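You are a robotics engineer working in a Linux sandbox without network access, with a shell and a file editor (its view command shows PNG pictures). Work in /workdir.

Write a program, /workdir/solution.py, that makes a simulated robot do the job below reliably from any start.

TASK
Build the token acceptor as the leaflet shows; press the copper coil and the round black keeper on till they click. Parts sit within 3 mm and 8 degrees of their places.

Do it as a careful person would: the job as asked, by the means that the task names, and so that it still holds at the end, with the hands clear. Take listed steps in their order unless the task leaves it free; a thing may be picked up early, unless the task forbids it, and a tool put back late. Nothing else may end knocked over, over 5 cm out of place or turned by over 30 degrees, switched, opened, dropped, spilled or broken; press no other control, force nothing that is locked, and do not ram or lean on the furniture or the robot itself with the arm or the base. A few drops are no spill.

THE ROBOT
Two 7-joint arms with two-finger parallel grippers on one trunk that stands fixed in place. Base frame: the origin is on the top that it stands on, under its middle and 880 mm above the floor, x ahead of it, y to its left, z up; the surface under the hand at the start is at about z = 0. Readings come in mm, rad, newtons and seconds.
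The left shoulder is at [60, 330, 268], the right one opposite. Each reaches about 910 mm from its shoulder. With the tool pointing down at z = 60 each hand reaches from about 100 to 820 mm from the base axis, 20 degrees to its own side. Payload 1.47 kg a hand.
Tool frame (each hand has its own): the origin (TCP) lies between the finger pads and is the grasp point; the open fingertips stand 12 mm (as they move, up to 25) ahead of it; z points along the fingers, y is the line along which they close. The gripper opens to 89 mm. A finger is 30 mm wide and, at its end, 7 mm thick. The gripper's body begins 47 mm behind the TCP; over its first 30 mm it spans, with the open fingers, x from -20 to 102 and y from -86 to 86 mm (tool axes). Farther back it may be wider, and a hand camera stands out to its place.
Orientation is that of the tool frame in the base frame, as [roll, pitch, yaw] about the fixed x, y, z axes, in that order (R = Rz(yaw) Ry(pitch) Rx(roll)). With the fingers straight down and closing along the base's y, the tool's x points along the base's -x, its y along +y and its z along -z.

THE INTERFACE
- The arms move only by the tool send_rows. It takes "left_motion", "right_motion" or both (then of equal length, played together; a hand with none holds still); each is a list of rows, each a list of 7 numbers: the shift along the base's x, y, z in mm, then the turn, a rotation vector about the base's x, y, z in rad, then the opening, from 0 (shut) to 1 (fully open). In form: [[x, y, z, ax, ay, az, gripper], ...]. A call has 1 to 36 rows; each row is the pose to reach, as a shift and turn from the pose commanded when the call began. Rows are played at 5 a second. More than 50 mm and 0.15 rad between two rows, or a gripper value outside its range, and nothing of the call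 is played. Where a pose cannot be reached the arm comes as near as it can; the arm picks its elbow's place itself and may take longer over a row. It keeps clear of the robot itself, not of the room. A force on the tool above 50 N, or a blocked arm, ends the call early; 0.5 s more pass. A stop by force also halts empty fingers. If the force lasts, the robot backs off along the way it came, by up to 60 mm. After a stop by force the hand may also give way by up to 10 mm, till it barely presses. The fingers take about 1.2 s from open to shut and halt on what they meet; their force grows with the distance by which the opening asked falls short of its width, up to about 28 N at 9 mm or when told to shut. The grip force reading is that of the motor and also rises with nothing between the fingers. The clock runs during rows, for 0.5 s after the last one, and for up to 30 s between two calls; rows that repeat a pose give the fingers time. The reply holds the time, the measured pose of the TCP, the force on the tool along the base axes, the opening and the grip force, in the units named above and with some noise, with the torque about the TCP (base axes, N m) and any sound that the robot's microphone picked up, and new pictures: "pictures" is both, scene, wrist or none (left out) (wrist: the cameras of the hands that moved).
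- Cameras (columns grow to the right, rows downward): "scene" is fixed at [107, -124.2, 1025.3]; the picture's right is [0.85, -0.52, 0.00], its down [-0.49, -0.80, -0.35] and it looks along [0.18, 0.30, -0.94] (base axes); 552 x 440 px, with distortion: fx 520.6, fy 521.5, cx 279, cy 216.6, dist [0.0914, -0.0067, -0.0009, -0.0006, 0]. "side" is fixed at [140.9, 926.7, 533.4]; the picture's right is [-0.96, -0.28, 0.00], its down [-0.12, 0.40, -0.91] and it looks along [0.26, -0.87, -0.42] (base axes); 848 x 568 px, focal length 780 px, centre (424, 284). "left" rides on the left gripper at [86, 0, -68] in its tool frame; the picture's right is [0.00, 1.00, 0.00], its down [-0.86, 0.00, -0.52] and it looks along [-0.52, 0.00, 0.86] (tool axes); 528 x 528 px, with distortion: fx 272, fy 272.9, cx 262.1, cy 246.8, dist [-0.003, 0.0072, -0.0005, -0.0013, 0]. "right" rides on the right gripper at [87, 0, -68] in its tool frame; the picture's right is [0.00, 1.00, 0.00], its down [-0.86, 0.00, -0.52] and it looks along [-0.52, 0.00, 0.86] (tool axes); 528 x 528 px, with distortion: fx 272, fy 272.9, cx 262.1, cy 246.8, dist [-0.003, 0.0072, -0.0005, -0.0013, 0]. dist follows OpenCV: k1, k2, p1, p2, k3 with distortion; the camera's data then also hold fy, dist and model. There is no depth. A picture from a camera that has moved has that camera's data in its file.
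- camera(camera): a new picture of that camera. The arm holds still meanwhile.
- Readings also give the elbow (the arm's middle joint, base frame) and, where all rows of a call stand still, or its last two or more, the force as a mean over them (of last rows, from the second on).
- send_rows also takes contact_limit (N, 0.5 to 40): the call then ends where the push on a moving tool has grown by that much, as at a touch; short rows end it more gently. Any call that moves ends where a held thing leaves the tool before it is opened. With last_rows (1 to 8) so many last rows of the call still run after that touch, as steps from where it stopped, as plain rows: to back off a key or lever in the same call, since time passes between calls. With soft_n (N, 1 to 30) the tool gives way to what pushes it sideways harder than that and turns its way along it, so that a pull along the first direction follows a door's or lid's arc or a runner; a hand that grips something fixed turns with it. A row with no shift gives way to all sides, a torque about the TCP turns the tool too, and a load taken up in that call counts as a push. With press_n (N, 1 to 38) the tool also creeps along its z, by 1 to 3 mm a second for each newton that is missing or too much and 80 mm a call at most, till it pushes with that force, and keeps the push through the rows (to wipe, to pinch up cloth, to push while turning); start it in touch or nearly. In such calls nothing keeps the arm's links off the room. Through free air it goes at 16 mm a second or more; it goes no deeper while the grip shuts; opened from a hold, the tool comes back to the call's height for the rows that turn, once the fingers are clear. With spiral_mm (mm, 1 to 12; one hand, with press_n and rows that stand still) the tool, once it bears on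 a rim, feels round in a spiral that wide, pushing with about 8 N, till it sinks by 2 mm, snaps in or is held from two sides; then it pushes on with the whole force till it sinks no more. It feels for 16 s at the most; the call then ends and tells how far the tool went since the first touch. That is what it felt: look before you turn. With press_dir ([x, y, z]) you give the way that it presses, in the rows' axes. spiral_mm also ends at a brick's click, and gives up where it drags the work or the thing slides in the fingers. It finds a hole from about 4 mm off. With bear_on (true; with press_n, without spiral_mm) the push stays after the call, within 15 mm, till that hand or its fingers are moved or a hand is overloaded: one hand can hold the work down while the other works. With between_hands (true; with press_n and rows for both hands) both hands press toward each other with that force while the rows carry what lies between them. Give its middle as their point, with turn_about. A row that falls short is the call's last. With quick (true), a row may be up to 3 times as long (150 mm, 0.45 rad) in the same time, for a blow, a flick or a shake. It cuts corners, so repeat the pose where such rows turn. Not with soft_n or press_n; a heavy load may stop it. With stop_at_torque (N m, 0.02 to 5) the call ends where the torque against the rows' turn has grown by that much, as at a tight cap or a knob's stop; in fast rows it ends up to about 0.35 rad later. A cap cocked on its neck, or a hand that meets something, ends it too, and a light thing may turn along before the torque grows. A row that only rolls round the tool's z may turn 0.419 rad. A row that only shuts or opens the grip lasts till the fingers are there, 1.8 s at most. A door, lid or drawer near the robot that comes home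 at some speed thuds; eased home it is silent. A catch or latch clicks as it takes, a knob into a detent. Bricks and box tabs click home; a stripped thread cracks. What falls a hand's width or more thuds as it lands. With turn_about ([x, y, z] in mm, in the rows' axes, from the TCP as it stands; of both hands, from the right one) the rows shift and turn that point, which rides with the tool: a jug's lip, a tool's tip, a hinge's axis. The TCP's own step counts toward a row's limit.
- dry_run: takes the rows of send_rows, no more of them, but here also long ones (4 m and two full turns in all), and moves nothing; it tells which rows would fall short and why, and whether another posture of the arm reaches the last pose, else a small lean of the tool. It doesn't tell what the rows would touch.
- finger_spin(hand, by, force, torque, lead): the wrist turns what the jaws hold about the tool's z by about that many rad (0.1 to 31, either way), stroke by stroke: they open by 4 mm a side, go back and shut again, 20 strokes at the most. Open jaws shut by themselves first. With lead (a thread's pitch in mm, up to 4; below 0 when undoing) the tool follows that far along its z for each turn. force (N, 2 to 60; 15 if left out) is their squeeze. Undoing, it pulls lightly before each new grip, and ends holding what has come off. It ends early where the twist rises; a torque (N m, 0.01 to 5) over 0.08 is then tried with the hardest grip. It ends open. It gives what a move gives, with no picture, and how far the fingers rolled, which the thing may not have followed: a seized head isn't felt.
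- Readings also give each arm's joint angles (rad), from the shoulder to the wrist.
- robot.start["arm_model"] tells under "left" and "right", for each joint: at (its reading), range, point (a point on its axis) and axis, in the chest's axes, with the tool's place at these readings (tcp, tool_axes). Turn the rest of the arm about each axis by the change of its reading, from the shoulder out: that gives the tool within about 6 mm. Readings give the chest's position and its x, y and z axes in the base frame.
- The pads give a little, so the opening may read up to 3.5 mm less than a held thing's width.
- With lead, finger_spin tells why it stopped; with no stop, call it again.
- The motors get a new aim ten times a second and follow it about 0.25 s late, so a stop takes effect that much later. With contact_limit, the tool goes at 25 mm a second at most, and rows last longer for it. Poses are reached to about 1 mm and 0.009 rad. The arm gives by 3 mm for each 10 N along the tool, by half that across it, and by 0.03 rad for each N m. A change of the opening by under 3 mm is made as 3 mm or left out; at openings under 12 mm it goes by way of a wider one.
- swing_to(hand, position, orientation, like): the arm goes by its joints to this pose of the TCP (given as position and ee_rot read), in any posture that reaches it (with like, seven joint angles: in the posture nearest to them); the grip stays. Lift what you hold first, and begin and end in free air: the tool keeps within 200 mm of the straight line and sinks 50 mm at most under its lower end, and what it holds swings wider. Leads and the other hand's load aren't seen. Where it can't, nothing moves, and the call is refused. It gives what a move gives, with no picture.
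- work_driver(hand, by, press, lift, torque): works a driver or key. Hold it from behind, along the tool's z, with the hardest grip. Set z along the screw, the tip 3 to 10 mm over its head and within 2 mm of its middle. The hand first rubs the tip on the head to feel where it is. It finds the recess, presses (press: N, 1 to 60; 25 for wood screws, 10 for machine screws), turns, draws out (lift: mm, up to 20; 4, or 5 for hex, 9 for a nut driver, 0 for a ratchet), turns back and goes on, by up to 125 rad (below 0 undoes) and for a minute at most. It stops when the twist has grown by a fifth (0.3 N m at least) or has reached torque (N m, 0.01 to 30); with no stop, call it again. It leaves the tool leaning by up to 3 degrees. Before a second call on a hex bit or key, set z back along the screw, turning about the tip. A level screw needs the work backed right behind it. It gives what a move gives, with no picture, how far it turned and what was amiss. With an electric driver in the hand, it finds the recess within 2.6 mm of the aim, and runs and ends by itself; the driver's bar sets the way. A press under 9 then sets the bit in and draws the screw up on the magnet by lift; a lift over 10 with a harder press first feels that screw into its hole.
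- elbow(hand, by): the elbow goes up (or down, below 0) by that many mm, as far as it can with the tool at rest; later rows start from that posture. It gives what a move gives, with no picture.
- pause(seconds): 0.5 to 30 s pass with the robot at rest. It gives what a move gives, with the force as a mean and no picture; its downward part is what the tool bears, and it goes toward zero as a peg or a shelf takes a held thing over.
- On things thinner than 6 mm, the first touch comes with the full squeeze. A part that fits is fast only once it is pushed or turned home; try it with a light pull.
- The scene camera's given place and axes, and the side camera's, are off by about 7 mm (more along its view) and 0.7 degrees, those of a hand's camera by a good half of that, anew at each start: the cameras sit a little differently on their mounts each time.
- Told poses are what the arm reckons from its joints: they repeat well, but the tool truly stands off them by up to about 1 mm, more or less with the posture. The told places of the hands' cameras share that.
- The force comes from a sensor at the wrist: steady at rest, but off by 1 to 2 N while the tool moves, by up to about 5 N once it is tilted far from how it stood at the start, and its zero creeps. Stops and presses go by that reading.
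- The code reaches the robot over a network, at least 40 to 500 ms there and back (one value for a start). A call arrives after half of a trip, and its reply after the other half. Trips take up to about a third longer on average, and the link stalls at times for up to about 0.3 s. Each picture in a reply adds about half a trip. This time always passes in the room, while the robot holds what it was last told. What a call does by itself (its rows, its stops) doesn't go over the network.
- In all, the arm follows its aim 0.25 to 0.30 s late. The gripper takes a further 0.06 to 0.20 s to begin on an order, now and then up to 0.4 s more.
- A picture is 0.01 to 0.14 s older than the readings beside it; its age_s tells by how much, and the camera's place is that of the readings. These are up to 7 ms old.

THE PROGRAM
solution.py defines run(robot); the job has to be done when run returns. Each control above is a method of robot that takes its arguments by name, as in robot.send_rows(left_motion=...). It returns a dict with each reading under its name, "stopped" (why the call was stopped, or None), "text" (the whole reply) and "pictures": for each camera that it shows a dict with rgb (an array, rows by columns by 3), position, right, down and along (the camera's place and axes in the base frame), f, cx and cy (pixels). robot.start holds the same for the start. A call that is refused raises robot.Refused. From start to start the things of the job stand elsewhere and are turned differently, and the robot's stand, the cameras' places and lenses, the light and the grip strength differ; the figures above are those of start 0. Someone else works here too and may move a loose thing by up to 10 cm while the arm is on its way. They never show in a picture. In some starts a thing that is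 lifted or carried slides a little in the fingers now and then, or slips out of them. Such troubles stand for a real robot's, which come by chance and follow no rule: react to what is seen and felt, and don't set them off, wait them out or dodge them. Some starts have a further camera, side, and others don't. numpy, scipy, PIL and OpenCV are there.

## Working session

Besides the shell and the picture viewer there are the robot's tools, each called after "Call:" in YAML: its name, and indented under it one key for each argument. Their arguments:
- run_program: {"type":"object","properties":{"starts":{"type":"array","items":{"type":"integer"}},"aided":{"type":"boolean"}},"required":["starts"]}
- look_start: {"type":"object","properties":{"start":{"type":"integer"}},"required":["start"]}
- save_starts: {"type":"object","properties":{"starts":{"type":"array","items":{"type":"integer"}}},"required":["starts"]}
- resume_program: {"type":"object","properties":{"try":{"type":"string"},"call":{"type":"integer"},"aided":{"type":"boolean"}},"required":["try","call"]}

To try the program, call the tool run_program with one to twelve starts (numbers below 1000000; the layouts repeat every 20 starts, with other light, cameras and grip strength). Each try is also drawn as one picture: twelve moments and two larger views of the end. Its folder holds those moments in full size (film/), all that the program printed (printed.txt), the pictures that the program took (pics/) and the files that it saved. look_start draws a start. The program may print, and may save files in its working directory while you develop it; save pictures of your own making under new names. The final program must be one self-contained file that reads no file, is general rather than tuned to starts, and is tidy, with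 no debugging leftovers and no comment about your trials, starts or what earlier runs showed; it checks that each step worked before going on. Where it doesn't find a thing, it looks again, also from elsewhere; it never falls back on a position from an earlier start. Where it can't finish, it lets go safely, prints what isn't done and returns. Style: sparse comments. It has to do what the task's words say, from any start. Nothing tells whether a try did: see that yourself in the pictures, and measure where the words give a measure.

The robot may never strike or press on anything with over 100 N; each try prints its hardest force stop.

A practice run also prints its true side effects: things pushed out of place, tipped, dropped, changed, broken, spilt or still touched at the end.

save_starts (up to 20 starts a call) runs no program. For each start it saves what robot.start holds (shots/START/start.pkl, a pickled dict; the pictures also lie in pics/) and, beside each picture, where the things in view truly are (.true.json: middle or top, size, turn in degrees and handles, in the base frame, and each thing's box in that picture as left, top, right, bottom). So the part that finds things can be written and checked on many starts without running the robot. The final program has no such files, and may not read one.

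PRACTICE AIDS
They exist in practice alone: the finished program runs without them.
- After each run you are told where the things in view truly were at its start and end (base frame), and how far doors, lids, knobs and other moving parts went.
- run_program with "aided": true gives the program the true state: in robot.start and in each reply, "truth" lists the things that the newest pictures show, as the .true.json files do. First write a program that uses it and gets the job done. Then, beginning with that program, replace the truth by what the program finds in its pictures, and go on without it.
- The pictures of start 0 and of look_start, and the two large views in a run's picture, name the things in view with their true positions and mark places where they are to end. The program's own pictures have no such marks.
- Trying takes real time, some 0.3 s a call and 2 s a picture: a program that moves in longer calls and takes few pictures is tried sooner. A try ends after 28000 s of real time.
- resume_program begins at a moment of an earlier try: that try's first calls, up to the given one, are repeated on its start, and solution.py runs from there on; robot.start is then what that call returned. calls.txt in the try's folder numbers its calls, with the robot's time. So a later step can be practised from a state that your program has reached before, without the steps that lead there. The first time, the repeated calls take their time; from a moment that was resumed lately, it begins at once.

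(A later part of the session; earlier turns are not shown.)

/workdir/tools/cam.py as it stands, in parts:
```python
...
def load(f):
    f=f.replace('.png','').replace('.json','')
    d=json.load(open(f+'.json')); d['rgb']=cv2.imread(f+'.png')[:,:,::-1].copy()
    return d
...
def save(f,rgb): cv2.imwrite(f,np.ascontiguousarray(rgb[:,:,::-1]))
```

Call:
run_program:
  starts: [1592,1713,1834,1955,2076,2197]

```text
start 1592: the program ran to its end; ended at 602 s after 258 calls; force stops 0; side effects: none; picture: runs/030_start1592/film.png
truly, at the start (base frame, mm): token rail middle [182.0, -217.0, 18.0], turned 175.0 degrees; slug magnet middle [152.0, -117.0, 8.0], turned -169.0 degrees; weighing rocker middle [389.0, 30.0, 19.0], turned -104.0 degrees; credit switch middle [309.0, -289.0, 6.0], turned 163.0 degrees; gate plate middle [393.0, -157.0, 22.0], turned 91.0 degrees; return lever middle [298.0, 173.0, 6.0], turned -172.0 degrees; lockout coil middle [396.0, 121.0, 8.0], turned 40.0 degrees; lever keeper middle [286.0, -230.0, 20.0], turned 116.0 degrees; bag of socks middle [550.0, 113.0, 549.0]; sponge middle [448.0, -150.0, 556.0]; token acceptor chassis middle [255.0, -78.0, 49.0], turned -90.0 degrees; counter zero key middle [492.0, -288.0, 33.0], slid to -0.0 (shut 0.0, open 3.0); token counter switch middle [485.0, -323.0, 29.0], turned to -0.0 degrees (shut 0.0, open 40.0); token acceptor work board middle [320.0, -80.0, 6.0], turned -90.0 degrees; token counter weighing pan middle [570.0, -270.0, 85.0], slid to 0.0 (shut -2.0, open 24.0); folded tea towel middle [535.0, -350.0, 548.0], turned -89.0 degrees
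truly, at the end (base frame, mm): token rail middle [229.0, -58.0, 47.0], turned -102.0 degrees; slug magnet middle [283.0, -75.0, 49.0], turned 147.0 degrees; weighing rocker middle [265.0, -38.0, 48.0], turned -90.0 degrees; credit switch middle [245.0, -114.0, 47.0], turned -90.0 degrees; gate plate middle [255.0, -80.0, 69.0], turned -90.0 degrees; return lever middle [254.0, -147.0, 69.0], turned -90.0 degrees; lockout coil middle [282.0, -108.0, 49.0], turned -110.0 degrees; lever keeper middle [291.0, -136.0, 82.0], turned 146.0 degrees; weighing tray middle [230.0, 620.0, 6.0], turned -90.0 degrees; wash card middle [230.0, -630.0, 1.0], turned -175.0 degrees; wash card middle [360.0, -620.0, 1.0], turned -98.0 degrees; ticket printer switch middle [460.0, -612.0, 78.0], turned to 40.0 degrees (shut 0.0, open 40.0); print key middle [502.0, -570.0, 98.0], slid to -0.0 (shut 0.0, open 3.0); sealer time dial middle [526.0, 430.0, 27.0], turned to -0.0 degrees (shut 0.0, open 180.0); token counter switch middle [485.0, -323.0, 29.0], turned to -0.0 degrees (shut 0.0, open 40.0); counter zero key middle [492.0, -288.0, 33.0], slid to -0.0 (shut 0.0, open 3.0)
truly, parts that move: counter zero key slides from 0 (shut) to 3 (open) mm: -0 at the start, -0 to -0 on the way, -0 at the end; token counter switch turns from 0 (shut) to 40 (open) degrees: -0 at the start, -0 to -0 on the way, -0 at the end; token counter weighing pan slides from -2 (shut) to 24 (open) mm: 0 at the start, 0 to 0 on the way, 0 at the end; sealer time dial turns from 0 (shut) to 180 (open) degrees: -0 at the start, -0 to -0 on the way, -0 at the end; sealer arm turns from 0 (shut) to 20 (open) degrees: -0 at the start, -0 to -0 on the way, -0 at the end; ticket printer switch turns from 0 (shut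) to 40 (open) degrees: 40 at the start, 40 to 40 on the way, 40 at the end; print key slides from 0 (shut) to 3 (open) mm: -0 at the start, -0 to -0 on the way, -0 at the end
Trying again: the credit switch is not where it was.
The token acceptor is built.

start 1713: the program ran to its end; ended at 605 s after 270 calls; force stops 0; side effects: none; picture: runs/030_start1713/film.png
truly, at the start (base frame, mm): token rail middle [225.0, 123.0, 14.0], turned -140.0 degrees; slug magnet middle [227.0, -292.0, 11.0], turned 151.0 degrees; weighing rocker middle [263.0, 36.0, 19.0], turned 153.0 degrees; credit switch middle [339.0, -292.0, 9.0], turned 166.0 degrees; gate plate middle [412.0, -170.0, 22.0], turned -94.0 degrees; return lever middle [424.0, -40.0, 18.0], turned -164.0 degrees; lockout coil middle [342.0, -66.0, 20.0], turned 81.0 degrees; lever keeper middle [295.0, -234.0, 20.0], turned -15.0 degrees; order card middle [445.0, -60.0, 541.0], turned -180.0 degrees; token acceptor chassis middle [255.0, -78.0, 49.0], turned -90.0 degrees; token acceptor work board middle [320.0, -80.0, 6.0], turned -90.0 degrees; token acceptor leaflet middle [594.0, 88.0, 133.0], turned -89.0 degrees; peg tray middle [600.0, -35.0, 555.0], turned -90.0 degrees; token counter weighing pan middle [570.0, -270.0, 85.0], slid to 0.0 (shut -2.0, open 24.0); counter zero key middle [492.0, -288.0, 33.0], slid to -0.0 (shut 0.0, open 3.0); token counter switch middle [485.0, -323.0, 29.0], turned to -0.0 degrees (shut 0.0, open 40.0)
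truly, at the end (base frame, mm): token rail middle [229.0, -58.0, 47.0], turned -102.0 degrees; slug magnet middle [283.0, -76.0, 49.0], turned -33.0 degrees; weighing rocker middle [265.0, -38.0, 48.0], turned -89.0 degrees; credit switch middle [245.0, -113.0, 47.0], turned -90.0 degrees; gate plate middle [256.0, -80.0, 69.0], turned -90.0 degrees; return lever middle [254.0, -147.0, 69.0], turned -90.0 degrees; lockout coil middle [282.0, -108.0, 49.0], turned 171.0 degrees; lever keeper middle [291.0, -136.0, 82.0], turned 14.0 degrees; weighing tray middle [230.0, 620.0, 6.0], turned -90.0 degrees; wash card middle [230.0, -630.0, 1.0], turned -175.0 degrees; wash card middle [360.0, -620.0, 1.0], turned -98.0 degrees; ticket printer switch middle [460.0, -612.0, 78.0], turned to 40.0 degrees (shut 0.0, open 40.0); print key middle [502.0, -570.0, 98.0], slid to -0.0 (shut 0.0, open 3.0); sealer time dial middle [526.0, 430.0, 27.0], turned to -0.0 degrees (shut 0.0, open 180.0); token counter switch middle [485.0, -323.0, 29.0], turned to -0.0 degrees (shut 0.0, open 40.0); counter zero key middle [492.0, -288.0, 33.0], slid to -0.0 (shut 0.0, open 3.0)
truly, parts that move: token counter weighing pan slides from -2 (shut) to 24 (open) mm: 0 at the start, 0 to 0 on the way, 0 at the end; counter zero key slides from 0 (shut) to 3 (open) mm: -0 at the start, -0 to -0 on the way, -0 at the end; token counter switch turns from 0 (shut) to 40 (open) degrees: -0 at the start, -0 to -0 on the way, -0 at the end; sealer time dial turns from 0 (shut) to 180 (open) degrees: -0 at the start, -0 to -0 on the way, -0 at the end; sealer arm turns from 0 (shut) to 20 (open) degrees: -0 at the start, -0 to -0 on the way, -0 at the end; ticket printer switch turns from 0 (shut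) to 40 (open) degrees: 40 at the start, 40 to 40 on the way, 40 at the end; print key slides from 0 (shut) to 3 (open) mm: -0 at the start, -0 to -0 on the way, -0 at the end; ticket printer lid turns from 0 (shut) to 100 (open) degrees: -0 at the start, -0 to -0 on the way, -0 at the end
Trying again: the weighing rocker is not in the fingers as meant.
The token acceptor is built.

start 1834: the program ran to its end; ended at 553 s after 229 calls; force stops 0; side effects: none; picture: runs/030_start1834/film.png
truly, at the start (base frame, mm): token rail middle [158.0, 122.0, 6.0], turned 54.0 degrees; slug magnet middle [176.0, -76.0, 20.0], turned -18.0 degrees; weighing rocker middle [263.0, 133.0, 7.0], turned -77.0 degrees; credit switch middle [297.0, -182.0, 18.0], turned 16.0 degrees; gate plate middle [406.0, -154.0, 22.0], turned -81.0 degrees; return lever middle [376.0, 138.0, 12.0], turned -150.0 degrees; lockout coil middle [307.0, 79.0, 20.0], turned -7.0 degrees; lever keeper middle [347.0, -302.0, 8.0], turned -98.0 degrees; token acceptor chassis middle [255.0, -78.0, 49.0], turned -90.0 degrees; token acceptor work board middle [320.0, -80.0, 6.0], turned -90.0 degrees; order card middle [445.0, -60.0, 541.0], turned -180.0 degrees; sponge middle [458.0, -159.0, 556.0]; bag of socks middle [550.0, 113.0, 549.0]; counter zero key middle [492.0, -288.0, 33.0], slid to -0.0 (shut 0.0, open 3.0); clothes peg jaw middle [574.0, -31.0, 549.0], turned to -0.0 degrees (shut 0.0, open 16.0); token counter weighing pan middle [570.0, -270.0, 85.0], slid to 0.0 (shut -2.0, open 24.0)
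truly, at the end (base frame, mm): token rail middle [229.0, -58.0, 47.0], turned 78.0 degrees; slug magnet middle [283.0, -76.0, 49.0], turned 90.0 degrees; weighing rocker middle [265.0, -38.0, 48.0], turned -90.0 degrees; credit switch middle [245.0, -114.0, 47.0], turned -90.0 degrees; gate plate middle [255.0, -80.0, 69.0], turned -90.0 degrees; return lever middle [254.0, -147.0, 69.0], turned -90.0 degrees; lockout coil middle [282.0, -108.0, 49.0], turned -37.0 degrees; lever keeper middle [291.0, -136.0, 82.0], turned 23.0 degrees; weighing tray middle [230.0, 620.0, 6.0], turned -90.0 degrees; wash card middle [230.0, -630.0, 1.0], turned -175.0 degrees; wash card middle [360.0, -620.0, 1.0], turned -98.0 degrees; print key middle [502.0, -570.0, 98.0], slid to -0.0 (shut 0.0, open 3.0); sealer time dial middle [526.0, 430.0, 27.0], turned to 0.0 degrees (shut 0.0, open 180.0); token counter switch middle [485.0, -323.0, 29.0], turned to -0.0 degrees (shut 0.0, open 40.0); counter zero key middle [492.0, -288.0, 33.0], slid to -0.0 (shut 0.0, open 3.0); ticket printer lid middle [577.0, -570.0, 101.0], turned to -0.0 degrees (shut 0.0, open 100.0)
truly, parts that move: counter zero key slides from 0 (shut) to 3 (open) mm: -0 at the start, -0 to -0 on the way, -0 at the end; clothes peg jaw turns from 0 (shut) to 16 (open) degrees: -0 at the start, -0 to -0 on the way, -0 at the end; token counter weighing pan slides from -2 (shut) to 24 (open) mm: 0 at the start, 0 to 0 on the way, 0 at the end; sealer time dial turns from 0 (shut) to 180 (open) degrees: 0 at the start, 0 to 0 on the way, 0 at the end; sealer arm turns from 0 (shut) to 20 (open) degrees: -0 at the start, -0 to -0 on the way, -0 at the end; token counter switch turns from 0 (shut) to 40 (open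) degrees: -0 at the start, -0 to -0 on the way, -0 at the end; ticket printer switch turns from 0 (shut) to 40 (open) degrees: 40 at the start, 40 to 40 on the way, 40 at the end; print key slides from 0 (shut) to 3 (open) mm: -0 at the start, -0 to -0 on the way, -0 at the end
The token acceptor is built.

start 1955: the program ran to its end; ended at 647 s after 285 calls; force stops 0; side effects: none; picture: runs/030_start1955/film.png
truly, at the start (base frame, mm): token rail middle [146.0, 166.0, 6.0], turned 101.0 degrees; slug magnet middle [207.0, 266.0, 20.0], turned -99.0 degrees; weighing rocker middle [385.0, 339.0, 7.0], turned 144.0 degrees; credit switch middle [266.0, -24.0, 18.0], turned -55.0 degrees; gate plate middle [412.0, 30.0, 22.0], turned -94.0 degrees; return lever middle [426.0, 166.0, 18.0], turned -55.0 degrees; lockout coil middle [403.0, 290.0, 20.0], turned -173.0 degrees; lever keeper middle [334.0, -4.0, 20.0], turned -123.0 degrees; sponge middle [454.0, 47.0, 556.0]; order card middle [445.0, 140.0, 541.0], turned -180.0 degrees; folded tea towel middle [535.0, -150.0, 548.0], turned -89.0 degrees; folded tea towel middle [535.0, -149.0, 565.0], turned -92.0 degrees; token acceptor chassis middle [255.0, 122.0, 49.0], turned -90.0 degrees; token acceptor work board middle [320.0, 120.0, 6.0], turned -90.0 degrees; token counter weighing pan middle [570.0, -70.0, 85.0], slid to 0.0 (shut -2.0, open 24.0); counter zero key middle [492.0, -88.0, 33.0], slid to -0.0 (shut 0.0, open 3.0)
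truly, at the end (base frame, mm): token rail middle [229.0, 142.0, 47.0], turned 78.0 degrees; slug magnet middle [283.0, 124.0, 49.0], turned -90.0 degrees; weighing rocker middle [264.0, 162.0, 48.0], turned -88.0 degrees; credit switch middle [245.0, 86.0, 47.0], turned -90.0 degrees; gate plate middle [255.0, 120.0, 69.0], turned -90.0 degrees; return lever middle [253.0, 52.0, 69.0], turned -90.0 degrees; lockout coil middle [282.0, 92.0, 49.0], turned 100.0 degrees; lever keeper middle [291.0, 64.0, 82.0], turned -123.0 degrees; wash card middle [230.0, -430.0, 1.0], turned -175.0 degrees; wash card middle [360.0, -420.0, 1.0], turned -98.0 degrees; ticket printer switch middle [460.0, -412.0, 78.0], turned to 40.0 degrees (shut 0.0, open 40.0); print key middle [502.0, -370.0, 98.0], slid to -0.0 (shut 0.0, open 3.0); laundry scale middle [440.0, -680.0, 47.0], turned -90.0 degrees; sealer time dial middle [526.0, 630.0, 27.0], turned to 0.0 degrees (shut 0.0, open 180.0); ticket printer lid middle [577.0, -370.0, 101.0], turned to -0.0 degrees (shut 0.0, open 100.0); cloth napkin middle [82.0, -702.0, 1.0], its own corners [[-87.0, -544.0, 1.0], [-75.0, -848.0, 3.0], [232.0, -849.0, 1.0], [221.0, -545.0, 1.0]], 100% lying open
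truly, parts that move: token counter weighing pan slides from -2 (shut) to 24 (open) mm: 0 at the start, 0 to 0 on the way, 0 at the end; counter zero key slides from 0 (shut) to 3 (open) mm: -0 at the start, -0 to -0 on the way, -0 at the end; sealer time dial turns from 0 (shut) to 180 (open) degrees: 0 at the start, 0 to 0 on the way, 0 at the end; token counter switch turns from 0 (shut) to 40 (open) degrees: -0 at the start, -0 to -0 on the way, -0 at the end; ticket printer switch turns from 0 (shut) to 40 (open) degrees: 40 at the start, 40 to 40 on the way, 40 at the end; print key slides from 0 (shut) to 3 (open) mm: -0 at the start, -0 to -0 on the way, -0 at the end; ticket printer lid turns from 0 (shut) to 100 (open) degrees: -0 at the start, -0 to -0 on the way, -0 at the end
Trying again: the slug magnet is not in the fingers as meant.
Trying again: the left arm did not get there (stopped in row 18 (left hand): the held thing left the tool; the commanded pose is now the measured one).
The token acceptor is built.

start 2076: the program ran to its end; ended at 483 s after 212 calls; force stops 0; side effects: none; picture: runs/030_start2076/film.png
truly, at the start (base frame, mm): token rail middle [215.0, 35.0, 18.0], turned -169.0 degrees; slug magnet middle [249.0, -212.0, 20.0], turned 47.0 degrees; weighing rocker middle [377.0, 123.0, 10.0], turned -5.0 degrees; credit switch middle [273.0, -263.0, 18.0], turned -9.0 degrees; gate plate middle [412.0, -170.0, 22.0], turned -94.0 degrees; return lever middle [412.0, -53.0, 18.0], turned -71.0 degrees; lockout coil middle [330.0, 102.0, 20.0], turned -166.0 degrees; lever keeper middle [295.0, -198.0, 20.0], turned -15.0 degrees; token acceptor chassis middle [255.0, -78.0, 49.0], turned -90.0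 degrees; token acceptor work board middle [320.0, -80.0, 6.0], turned -90.0 degrees; order card middle [444.0, -70.0, 541.0], turned 178.0 degrees; bag of socks middle [550.0, 113.0, 549.0]; sponge middle [453.0, -176.0, 556.0]; counter zero key middle [492.0, -288.0, 33.0], slid to -0.0 (shut 0.0, open 3.0); token counter weighing pan middle [570.0, -270.0, 85.0], slid to 0.0 (shut -2.0, open 24.0); token counter switch middle [485.0, -323.0, 29.0], turned to -0.0 degrees (shut 0.0, open 40.0)
truly, at the end (base frame, mm): token rail middle [229.0, -58.0, 47.0], turned -102.0 degrees; slug magnet middle [283.0, -75.0, 49.0], turned 90.0 degrees; weighing rocker middle [264.0, -38.0, 48.0], turned -90.0 degrees; credit switch middle [245.0, -114.0, 47.0], turned -90.0 degrees; gate plate middle [255.0, -80.0, 69.0], turned -90.0 degrees; return lever middle [254.0, -147.0, 69.0], turned -90.0 degrees; lockout coil middle [282.0, -108.0, 49.0], turned 157.0 degrees; lever keeper middle [291.0, -136.0, 82.0], turned 75.0 degrees; weighing tray middle [230.0, 620.0, 6.0], turned -90.0 degrees; wash card middle [230.0, -630.0, 1.0], turned -175.0 degrees; wash card middle [360.0, -620.0, 1.0], turned -98.0 degrees; ticket printer switch middle [460.0, -612.0, 78.0], turned to 40.0 degrees (shut 0.0, open 40.0); print key middle [502.0, -570.0, 98.0], slid to -0.0 (shut 0.0, open 3.0); sealer time dial middle [526.0, 430.0, 27.0], turned to -0.0 degrees (shut 0.0, open 180.0); token counter switch middle [485.0, -323.0, 29.0], turned to -0.0 degrees (shut 0.0, open 40.0); counter zero key middle [492.0, -288.0, 33.0], slid to -0.0 (shut 0.0, open 3.0)
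truly, parts that move: counter zero key slides from 0 (shut) to 3 (open) mm: -0 at the start, -0 to -0 on the way, -0 at the end; token counter weighing pan slides from -2 (shut) to 24 (open) mm: 0 at the start, 0 to 0 on the way, 0 at the end; token counter switch turns from 0 (shut) to 40 (open) degrees: -0 at the start, -0 to -0 on the way, -0 at the end; sealer time dial turns from 0 (shut) to 180 (open) degrees: -0 at the start, -0 to -0 on the way, -0 at the end; sealer arm turns from 0 (shut) to 20 (open) degrees: -0 at the start, -0 to -0 on the way, -0 at the end; ticket printer switch turns from 0 (shut) to 40 (open) degrees: 40 at the start, 40 to 40 on the way, 40 at the end; print key slides from 0 (shut) to 3 (open) mm: -0 at the start, -0 to -0 on the way, -0 at the end
The token acceptor is built.

start 2197: the program ran to its end; ended at 528 s after 214 calls; force stops 0; side effects: none; picture: runs/030_start2197/film.png
truly, at the start (base frame, mm): token rail middle [208.0, -153.0, 18.0], turned 142.0 degrees; slug magnet middle [295.0, -270.0, 8.0], turned 94.0 degrees; weighing rocker middle [345.0, 212.0, 7.0], turned 43.0 degrees; credit switch middle [288.0, -229.0, 13.0], turned -49.0 degrees; gate plate middle [398.0, -173.0, 22.0], turned 81.0 degrees; return lever middle [426.0, 65.0, 18.0], turned 48.0 degrees; lockout coil middle [399.0, 147.0, 20.0], turned -17.0 degrees; lever keeper middle [471.0, -29.0, 20.0], turned 94.0 degrees; token acceptor chassis middle [255.0, -28.0, 49.0], turned -90.0 degrees; token acceptor work board middle [320.0, -30.0, 6.0], turned -90.0 degrees; counter zero key middle [492.0, -238.0, 33.0], slid to -0.0 (shut 0.0, open 3.0); token counter switch middle [485.0, -273.0, 29.0], turned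 to -0.0 degrees (shut 0.0, open 40.0); token counter weighing pan middle [570.0, -220.0, 85.0], slid to 0.0 (shut -2.0, open 24.0); token acceptor leaflet middle [597.0, 131.0, 133.0], turned -90.0 degrees; face towel middle [542.0, 408.0, 543.0], its own corners [[399.0, 556.0, 543.0], [392.0, 285.0, 543.0], [668.0, 270.0, 543.0], [675.0, 541.0, 543.0]], 100% lying open
truly, at the end (base frame, mm): token rail middle [229.0, -8.0, 47.0], turned -102.0 degrees; slug magnet middle [283.0, -26.0, 49.0], turned 90.0 degrees; weighing rocker middle [264.0, 12.0, 48.0], turned -90.0 degrees; credit switch middle [245.0, -64.0, 47.0], turned -90.0 degrees; gate plate middle [255.0, -30.0, 69.0], turned -90.0 degrees; return lever middle [255.0, -97.0, 69.0], turned -90.0 degrees; lockout coil middle [282.0, -58.0, 49.0], turned -112.0 degrees; lever keeper middle [291.0, -86.0, 82.0], turned 94.0 degrees; wash card middle [230.0, -580.0, 1.0], turned -175.0 degrees; wash card middle [360.0, -570.0, 1.0], turned -98.0 degrees; ticket printer switch middle [460.0, -562.0, 78.0], turned to 40.0 degrees (shut 0.0, open 40.0); print key middle [502.0, -520.0, 98.0], slid to -0.0 (shut 0.0, open 3.0); sealer time dial middle [526.0, 480.0, 27.0], turned to 0.0 degrees (shut 0.0, open 180.0); ticket printer lid middle [577.0, -520.0, 101.0], turned to -0.0 degrees (shut 0.0, open 100.0); token counter switch middle [485.0, -273.0, 29.0], turned to -0.0 degrees (shut 0.0, open 40.0); counter zero key middle [492.0, -238.0, 33.0], slid to -0.0 (shut 0.0, open 3.0)
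truly, parts that move: counter zero key slides from 0 (shut) to 3 (open) mm: -0 at the start, -0 to -0 on the way, -0 at the end; token counter switch turns from 0 (shut) to 40 (open) degrees: -0 at the start, -0 to -0 on the way, -0 at the end; token counter weighing pan slides from -2 (shut) to 24 (open) mm: 0 at the start, 0 to 0 on the way, 0 at the end; sealer time dial turns from 0 (shut) to 180 (open) degrees: 0 at the start, 0 to 0 on the way, 0 at the end; sealer arm turns from 0 (shut) to 20 (open) degrees: -0 at the start, -0 to -0 on the way, -0 at the end; print key slides from 0 (shut) to 3 (open) mm: -0 at the start, -0 to -0 on the way, -0 at the end; ticket printer lid turns from 0 (shut) to 100 (open) degrees: -0 at the start, -0 to -0 on the way, -0 at the end; ticket printer switch turns from 0 (shut) to 40 (open) degrees: 40 at the start, 40 to 40 on the way, 40 at the end
The token acceptor is built.
```

View /workdir/runs/030_start1592/film.png

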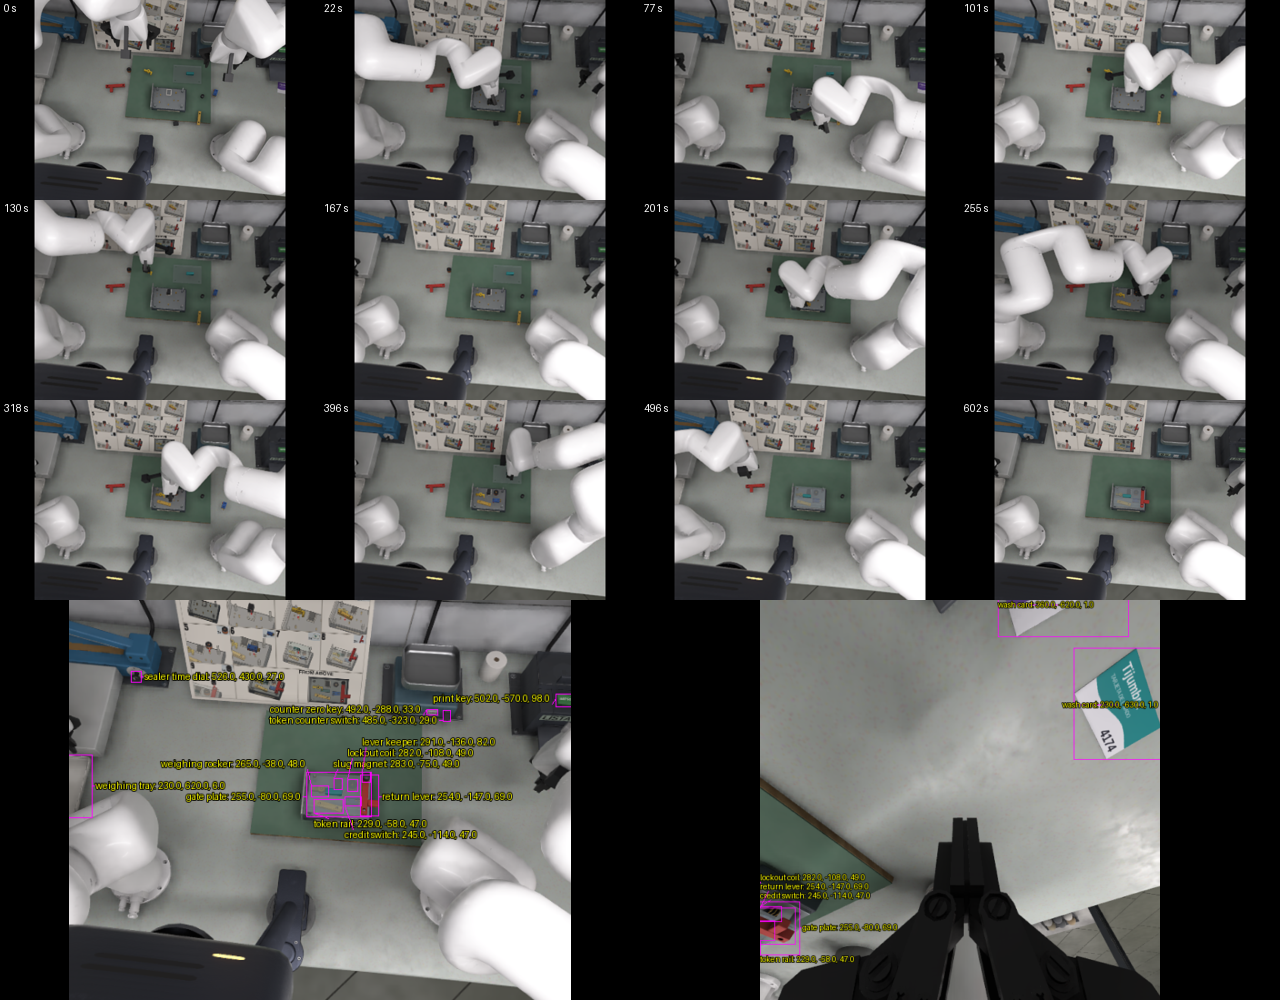

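```bash
cd /workdir && ls runs/030_start1592/film runs/030_start1592/pics | grep -v json | tr '\n' ' '; ls shots | tr '\n' ' '; python - <<'E'
import json,glob
for s in range(20):
    got=None
    for f in glob.glob(f'shots/{s}/pics/*.true.json')+glob.glob(f'shots/{s}/*.true.json'):
        d=json.load(open(f)); d=d if isinstance(d,list) else d.get('things',d)
        for t in d:
            if t['name']=='slug magnet': got=t
            if t['name']=='token acceptor work board': b=t
    if got: print(s,{k:v for k,v in got.items() if k not in('name','box')}, b.get('middle'))
E
```

```text
runs/030_start1592/film: 00_0s.png 01_22s.png 02_77s.png 03_101s.png 04_130s.png 05_167s.png 06_201s.png 07_255s.png 08_318s.png 09_396s.png 10_496s.png 11_602s.png  runs/030_start1592/pics: 000_left.png 000_right.png 000_scene.png 000_side.png 008_left.png 010_left.png 013_left.png 016_left.png 018_left.png 022_right.png 024_right.png 027_right.png 029_right.png 032_right.png 036_right.png 039_right.png 043_right.png 050_right.png 059_right.png 065_left.png 068_left.png 071_left.png 077_left.png 084_left.png 090_right.png 093_right.png 096_right.png 102_right.png 108_right.png 114_left.png 116_left.png 121_left.png 127_left.png 135_left.png 146_right.png 149_right.png 152_right.png 159_right.png 161_right.png 164_right.png 166_right.png 169_right.png 171_right.png 174_right.png 177_right.png 180_right.png 186_right.png 191_right.png 192_right.png 193_right.png 194_right.png 195_right.png 196_right.png 200_right.png 202_right.png 205_right.png 211_right.png 213_right.png 219_right.png 231_right.png 233_right.png 239_right.png 244_right.png 249_left.png 252_left.png 255_left.png 261_left.png 267_left.png 272_right.png 275_right.png 278_right.png 282_right.png 291_right.png 298_right.png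 0 1 10 11 12 13 14 15 16 17 18 19 2 3 4 5 6 7 8 9 0 {'centre': [145.0, -89.0, 8.0], 'size': [16.0, 22.0, 16.0], 'yaw': -8.0, 'tilt': 0, 'foot_top_z': [0.0, 16.0]} None
1 {'centre': [149.0, 9.0, 8.0], 'size': [16.0, 22.0, 16.0], 'yaw': 142.0, 'tilt': 0, 'foot_top_z': [0.0, 16.0]} None
2 {'centre': [173.0, -159.0, 20.0], 'size': [16.0, 22.0, 16.0], 'yaw': -76.0, 'tilt': 0, 'foot_top_z': [12.0, 28.0]} None
3 {'centre': [263.0, -291.0, 8.0], 'size': [16.0, 22.0, 16.0], 'yaw': 27.0, 'tilt': 0, 'foot_top_z': [0.0, 16.0]} None
4 {'centre': [265.0, -263.0, 20.0], 'size': [16.0, 22.0, 16.0], 'yaw': -142.0, 'tilt': 0, 'foot_top_z': [12.0, 28.0]} None
5 {'centre': [150.0, -165.0, 8.0], 'size': [16.0, 22.0, 16.0], 'yaw': 62.0, 'tilt': 90, 'foot_top_z': [0.0, 16.0]} None
6 {'centre': [146.0, -154.0, 11.0], 'size': [16.0, 22.0, 16.0], 'yaw': 80.0, 'tilt': 90, 'foot_top_z': [0.0, 22.0]} None
7 {'centre': [145.0, -196.0, 8.0], 'size': [16.0, 22.0, 16.0], 'yaw': 150.0, 'tilt': 0, 'foot_top_z': [0.0, 16.0]} None
8 {'centre': [155.0, -234.0, 11.0], 'size': [16.0, 22.0, 16.0], 'yaw': 91.0, 'tilt': 90, 'foot_top_z': [0.0, 22.0]} None
9 {'centre': [211.0, -200.0, 8.0], 'size': [16.0, 22.0, 16.0], 'yaw': -67.0, 'tilt': 0, 'foot_top_z': [0.0, 16.0]} None
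10 {'centre': [209.0, -153.0, 8.0], 'size': [16.0, 22.0, 16.0], 'yaw': 138.0, 'tilt': 0, 'foot_top_z': [0.0, 16.0]} None
11 {'centre': [219.0, -260.0, 20.0], 'size': [16.0, 22.0, 16.0], 'yaw': 141.0, 'tilt': 0, 'foot_top_z': [12.0, 28.0]} None
12 {'centre': [152.0, -117.0, 8.0], 'size': [16.0, 22.0, 16.0], 'yaw': -169.0, 'tilt': 90, 'foot_top_z': [0.0, 16.0]} None
13 {'centre': [227.0, -292.0, 11.0], 'size': [16.0, 22.0, 16.0], 'yaw': 151.0, 'tilt': 90, 'foot_top_z': [0.0, 22.0]} None
14 {'centre': [176.0, -76.0, 20.0], 'size': [16.0, 22.0, 16.0], 'yaw': -18.0, 'tilt': 0, 'foot_top_z': [12.0, 28.0]} None
15 {'centre': [207.0, 266.0, 20.0], 'size': [16.0, 22.0, 16.0], 'yaw': -99.0, 'tilt': 0, 'foot_top_z': [12.0, 28.0]} None
16 {'centre': [249.0, -212.0, 20.0], 'size': [16.0, 22.0, 16.0], 'yaw': 47.0, 'tilt': 0, 'foot_top_z': [12.0, 28.0]} None
17 {'centre': [295.0, -270.0, 8.0], 'size': [16.0, 22.0, 16.0], 'yaw': 94.0, 'tilt': 0, 'foot_top_z': [0.0, 16.0]} None
18 {'centre': [175.0, -215.0, 20.0], 'size': [16.0, 22.0, 16.0], 'yaw': -146.0, 'tilt': 0, 'foot_top_z': [12.0, 28.0]} None
19 {'centre': [172.0, 11.0, 20.0], 'size': [16.0, 22.0, 16.0], 'yaw': -83.0, 'tilt': 0, 'foot_top_z': [12.0, 28.0]} None
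```

```bash
cd /workdir && ls runs/030_start1834/pics | grep png | sed -n 14,22p | tr '\n' ' '; python - <<'E'
from PIL import Image
import glob, numpy as np
rows=[]
for run in ('030_start1592','030_start1834','030_start1713'):
    fs=sorted(glob.glob(f'runs/{run}/pics/*.png'))
    fs=[f for f in fs if not f.split('/')[-1].startswith('000')]
    rows.append(fs[12:15] if run!='030_start1713' else fs[15:18])
W=Image.new('RGB',(3*500,3*400))
for r,fs in enumerate(rows):
    for i,f in enumerate(fs):
        im=np.asarray(Image.open(f).convert('RGB').crop((162,170,362,330)).resize((500,400),Image.BICUBIC)).astype(float)
        W.paste(Image.fromarray((255*(im/255)**0.6).astype(np.uint8)),(i*500,r*400))
W.save('/tmp/mag.png')
E
```

```text
032_right.png 036_right.png 039_right.png 043_right.png 050_right.png 056_right.png 063_left.png 065_left.png 069_left.png 
```

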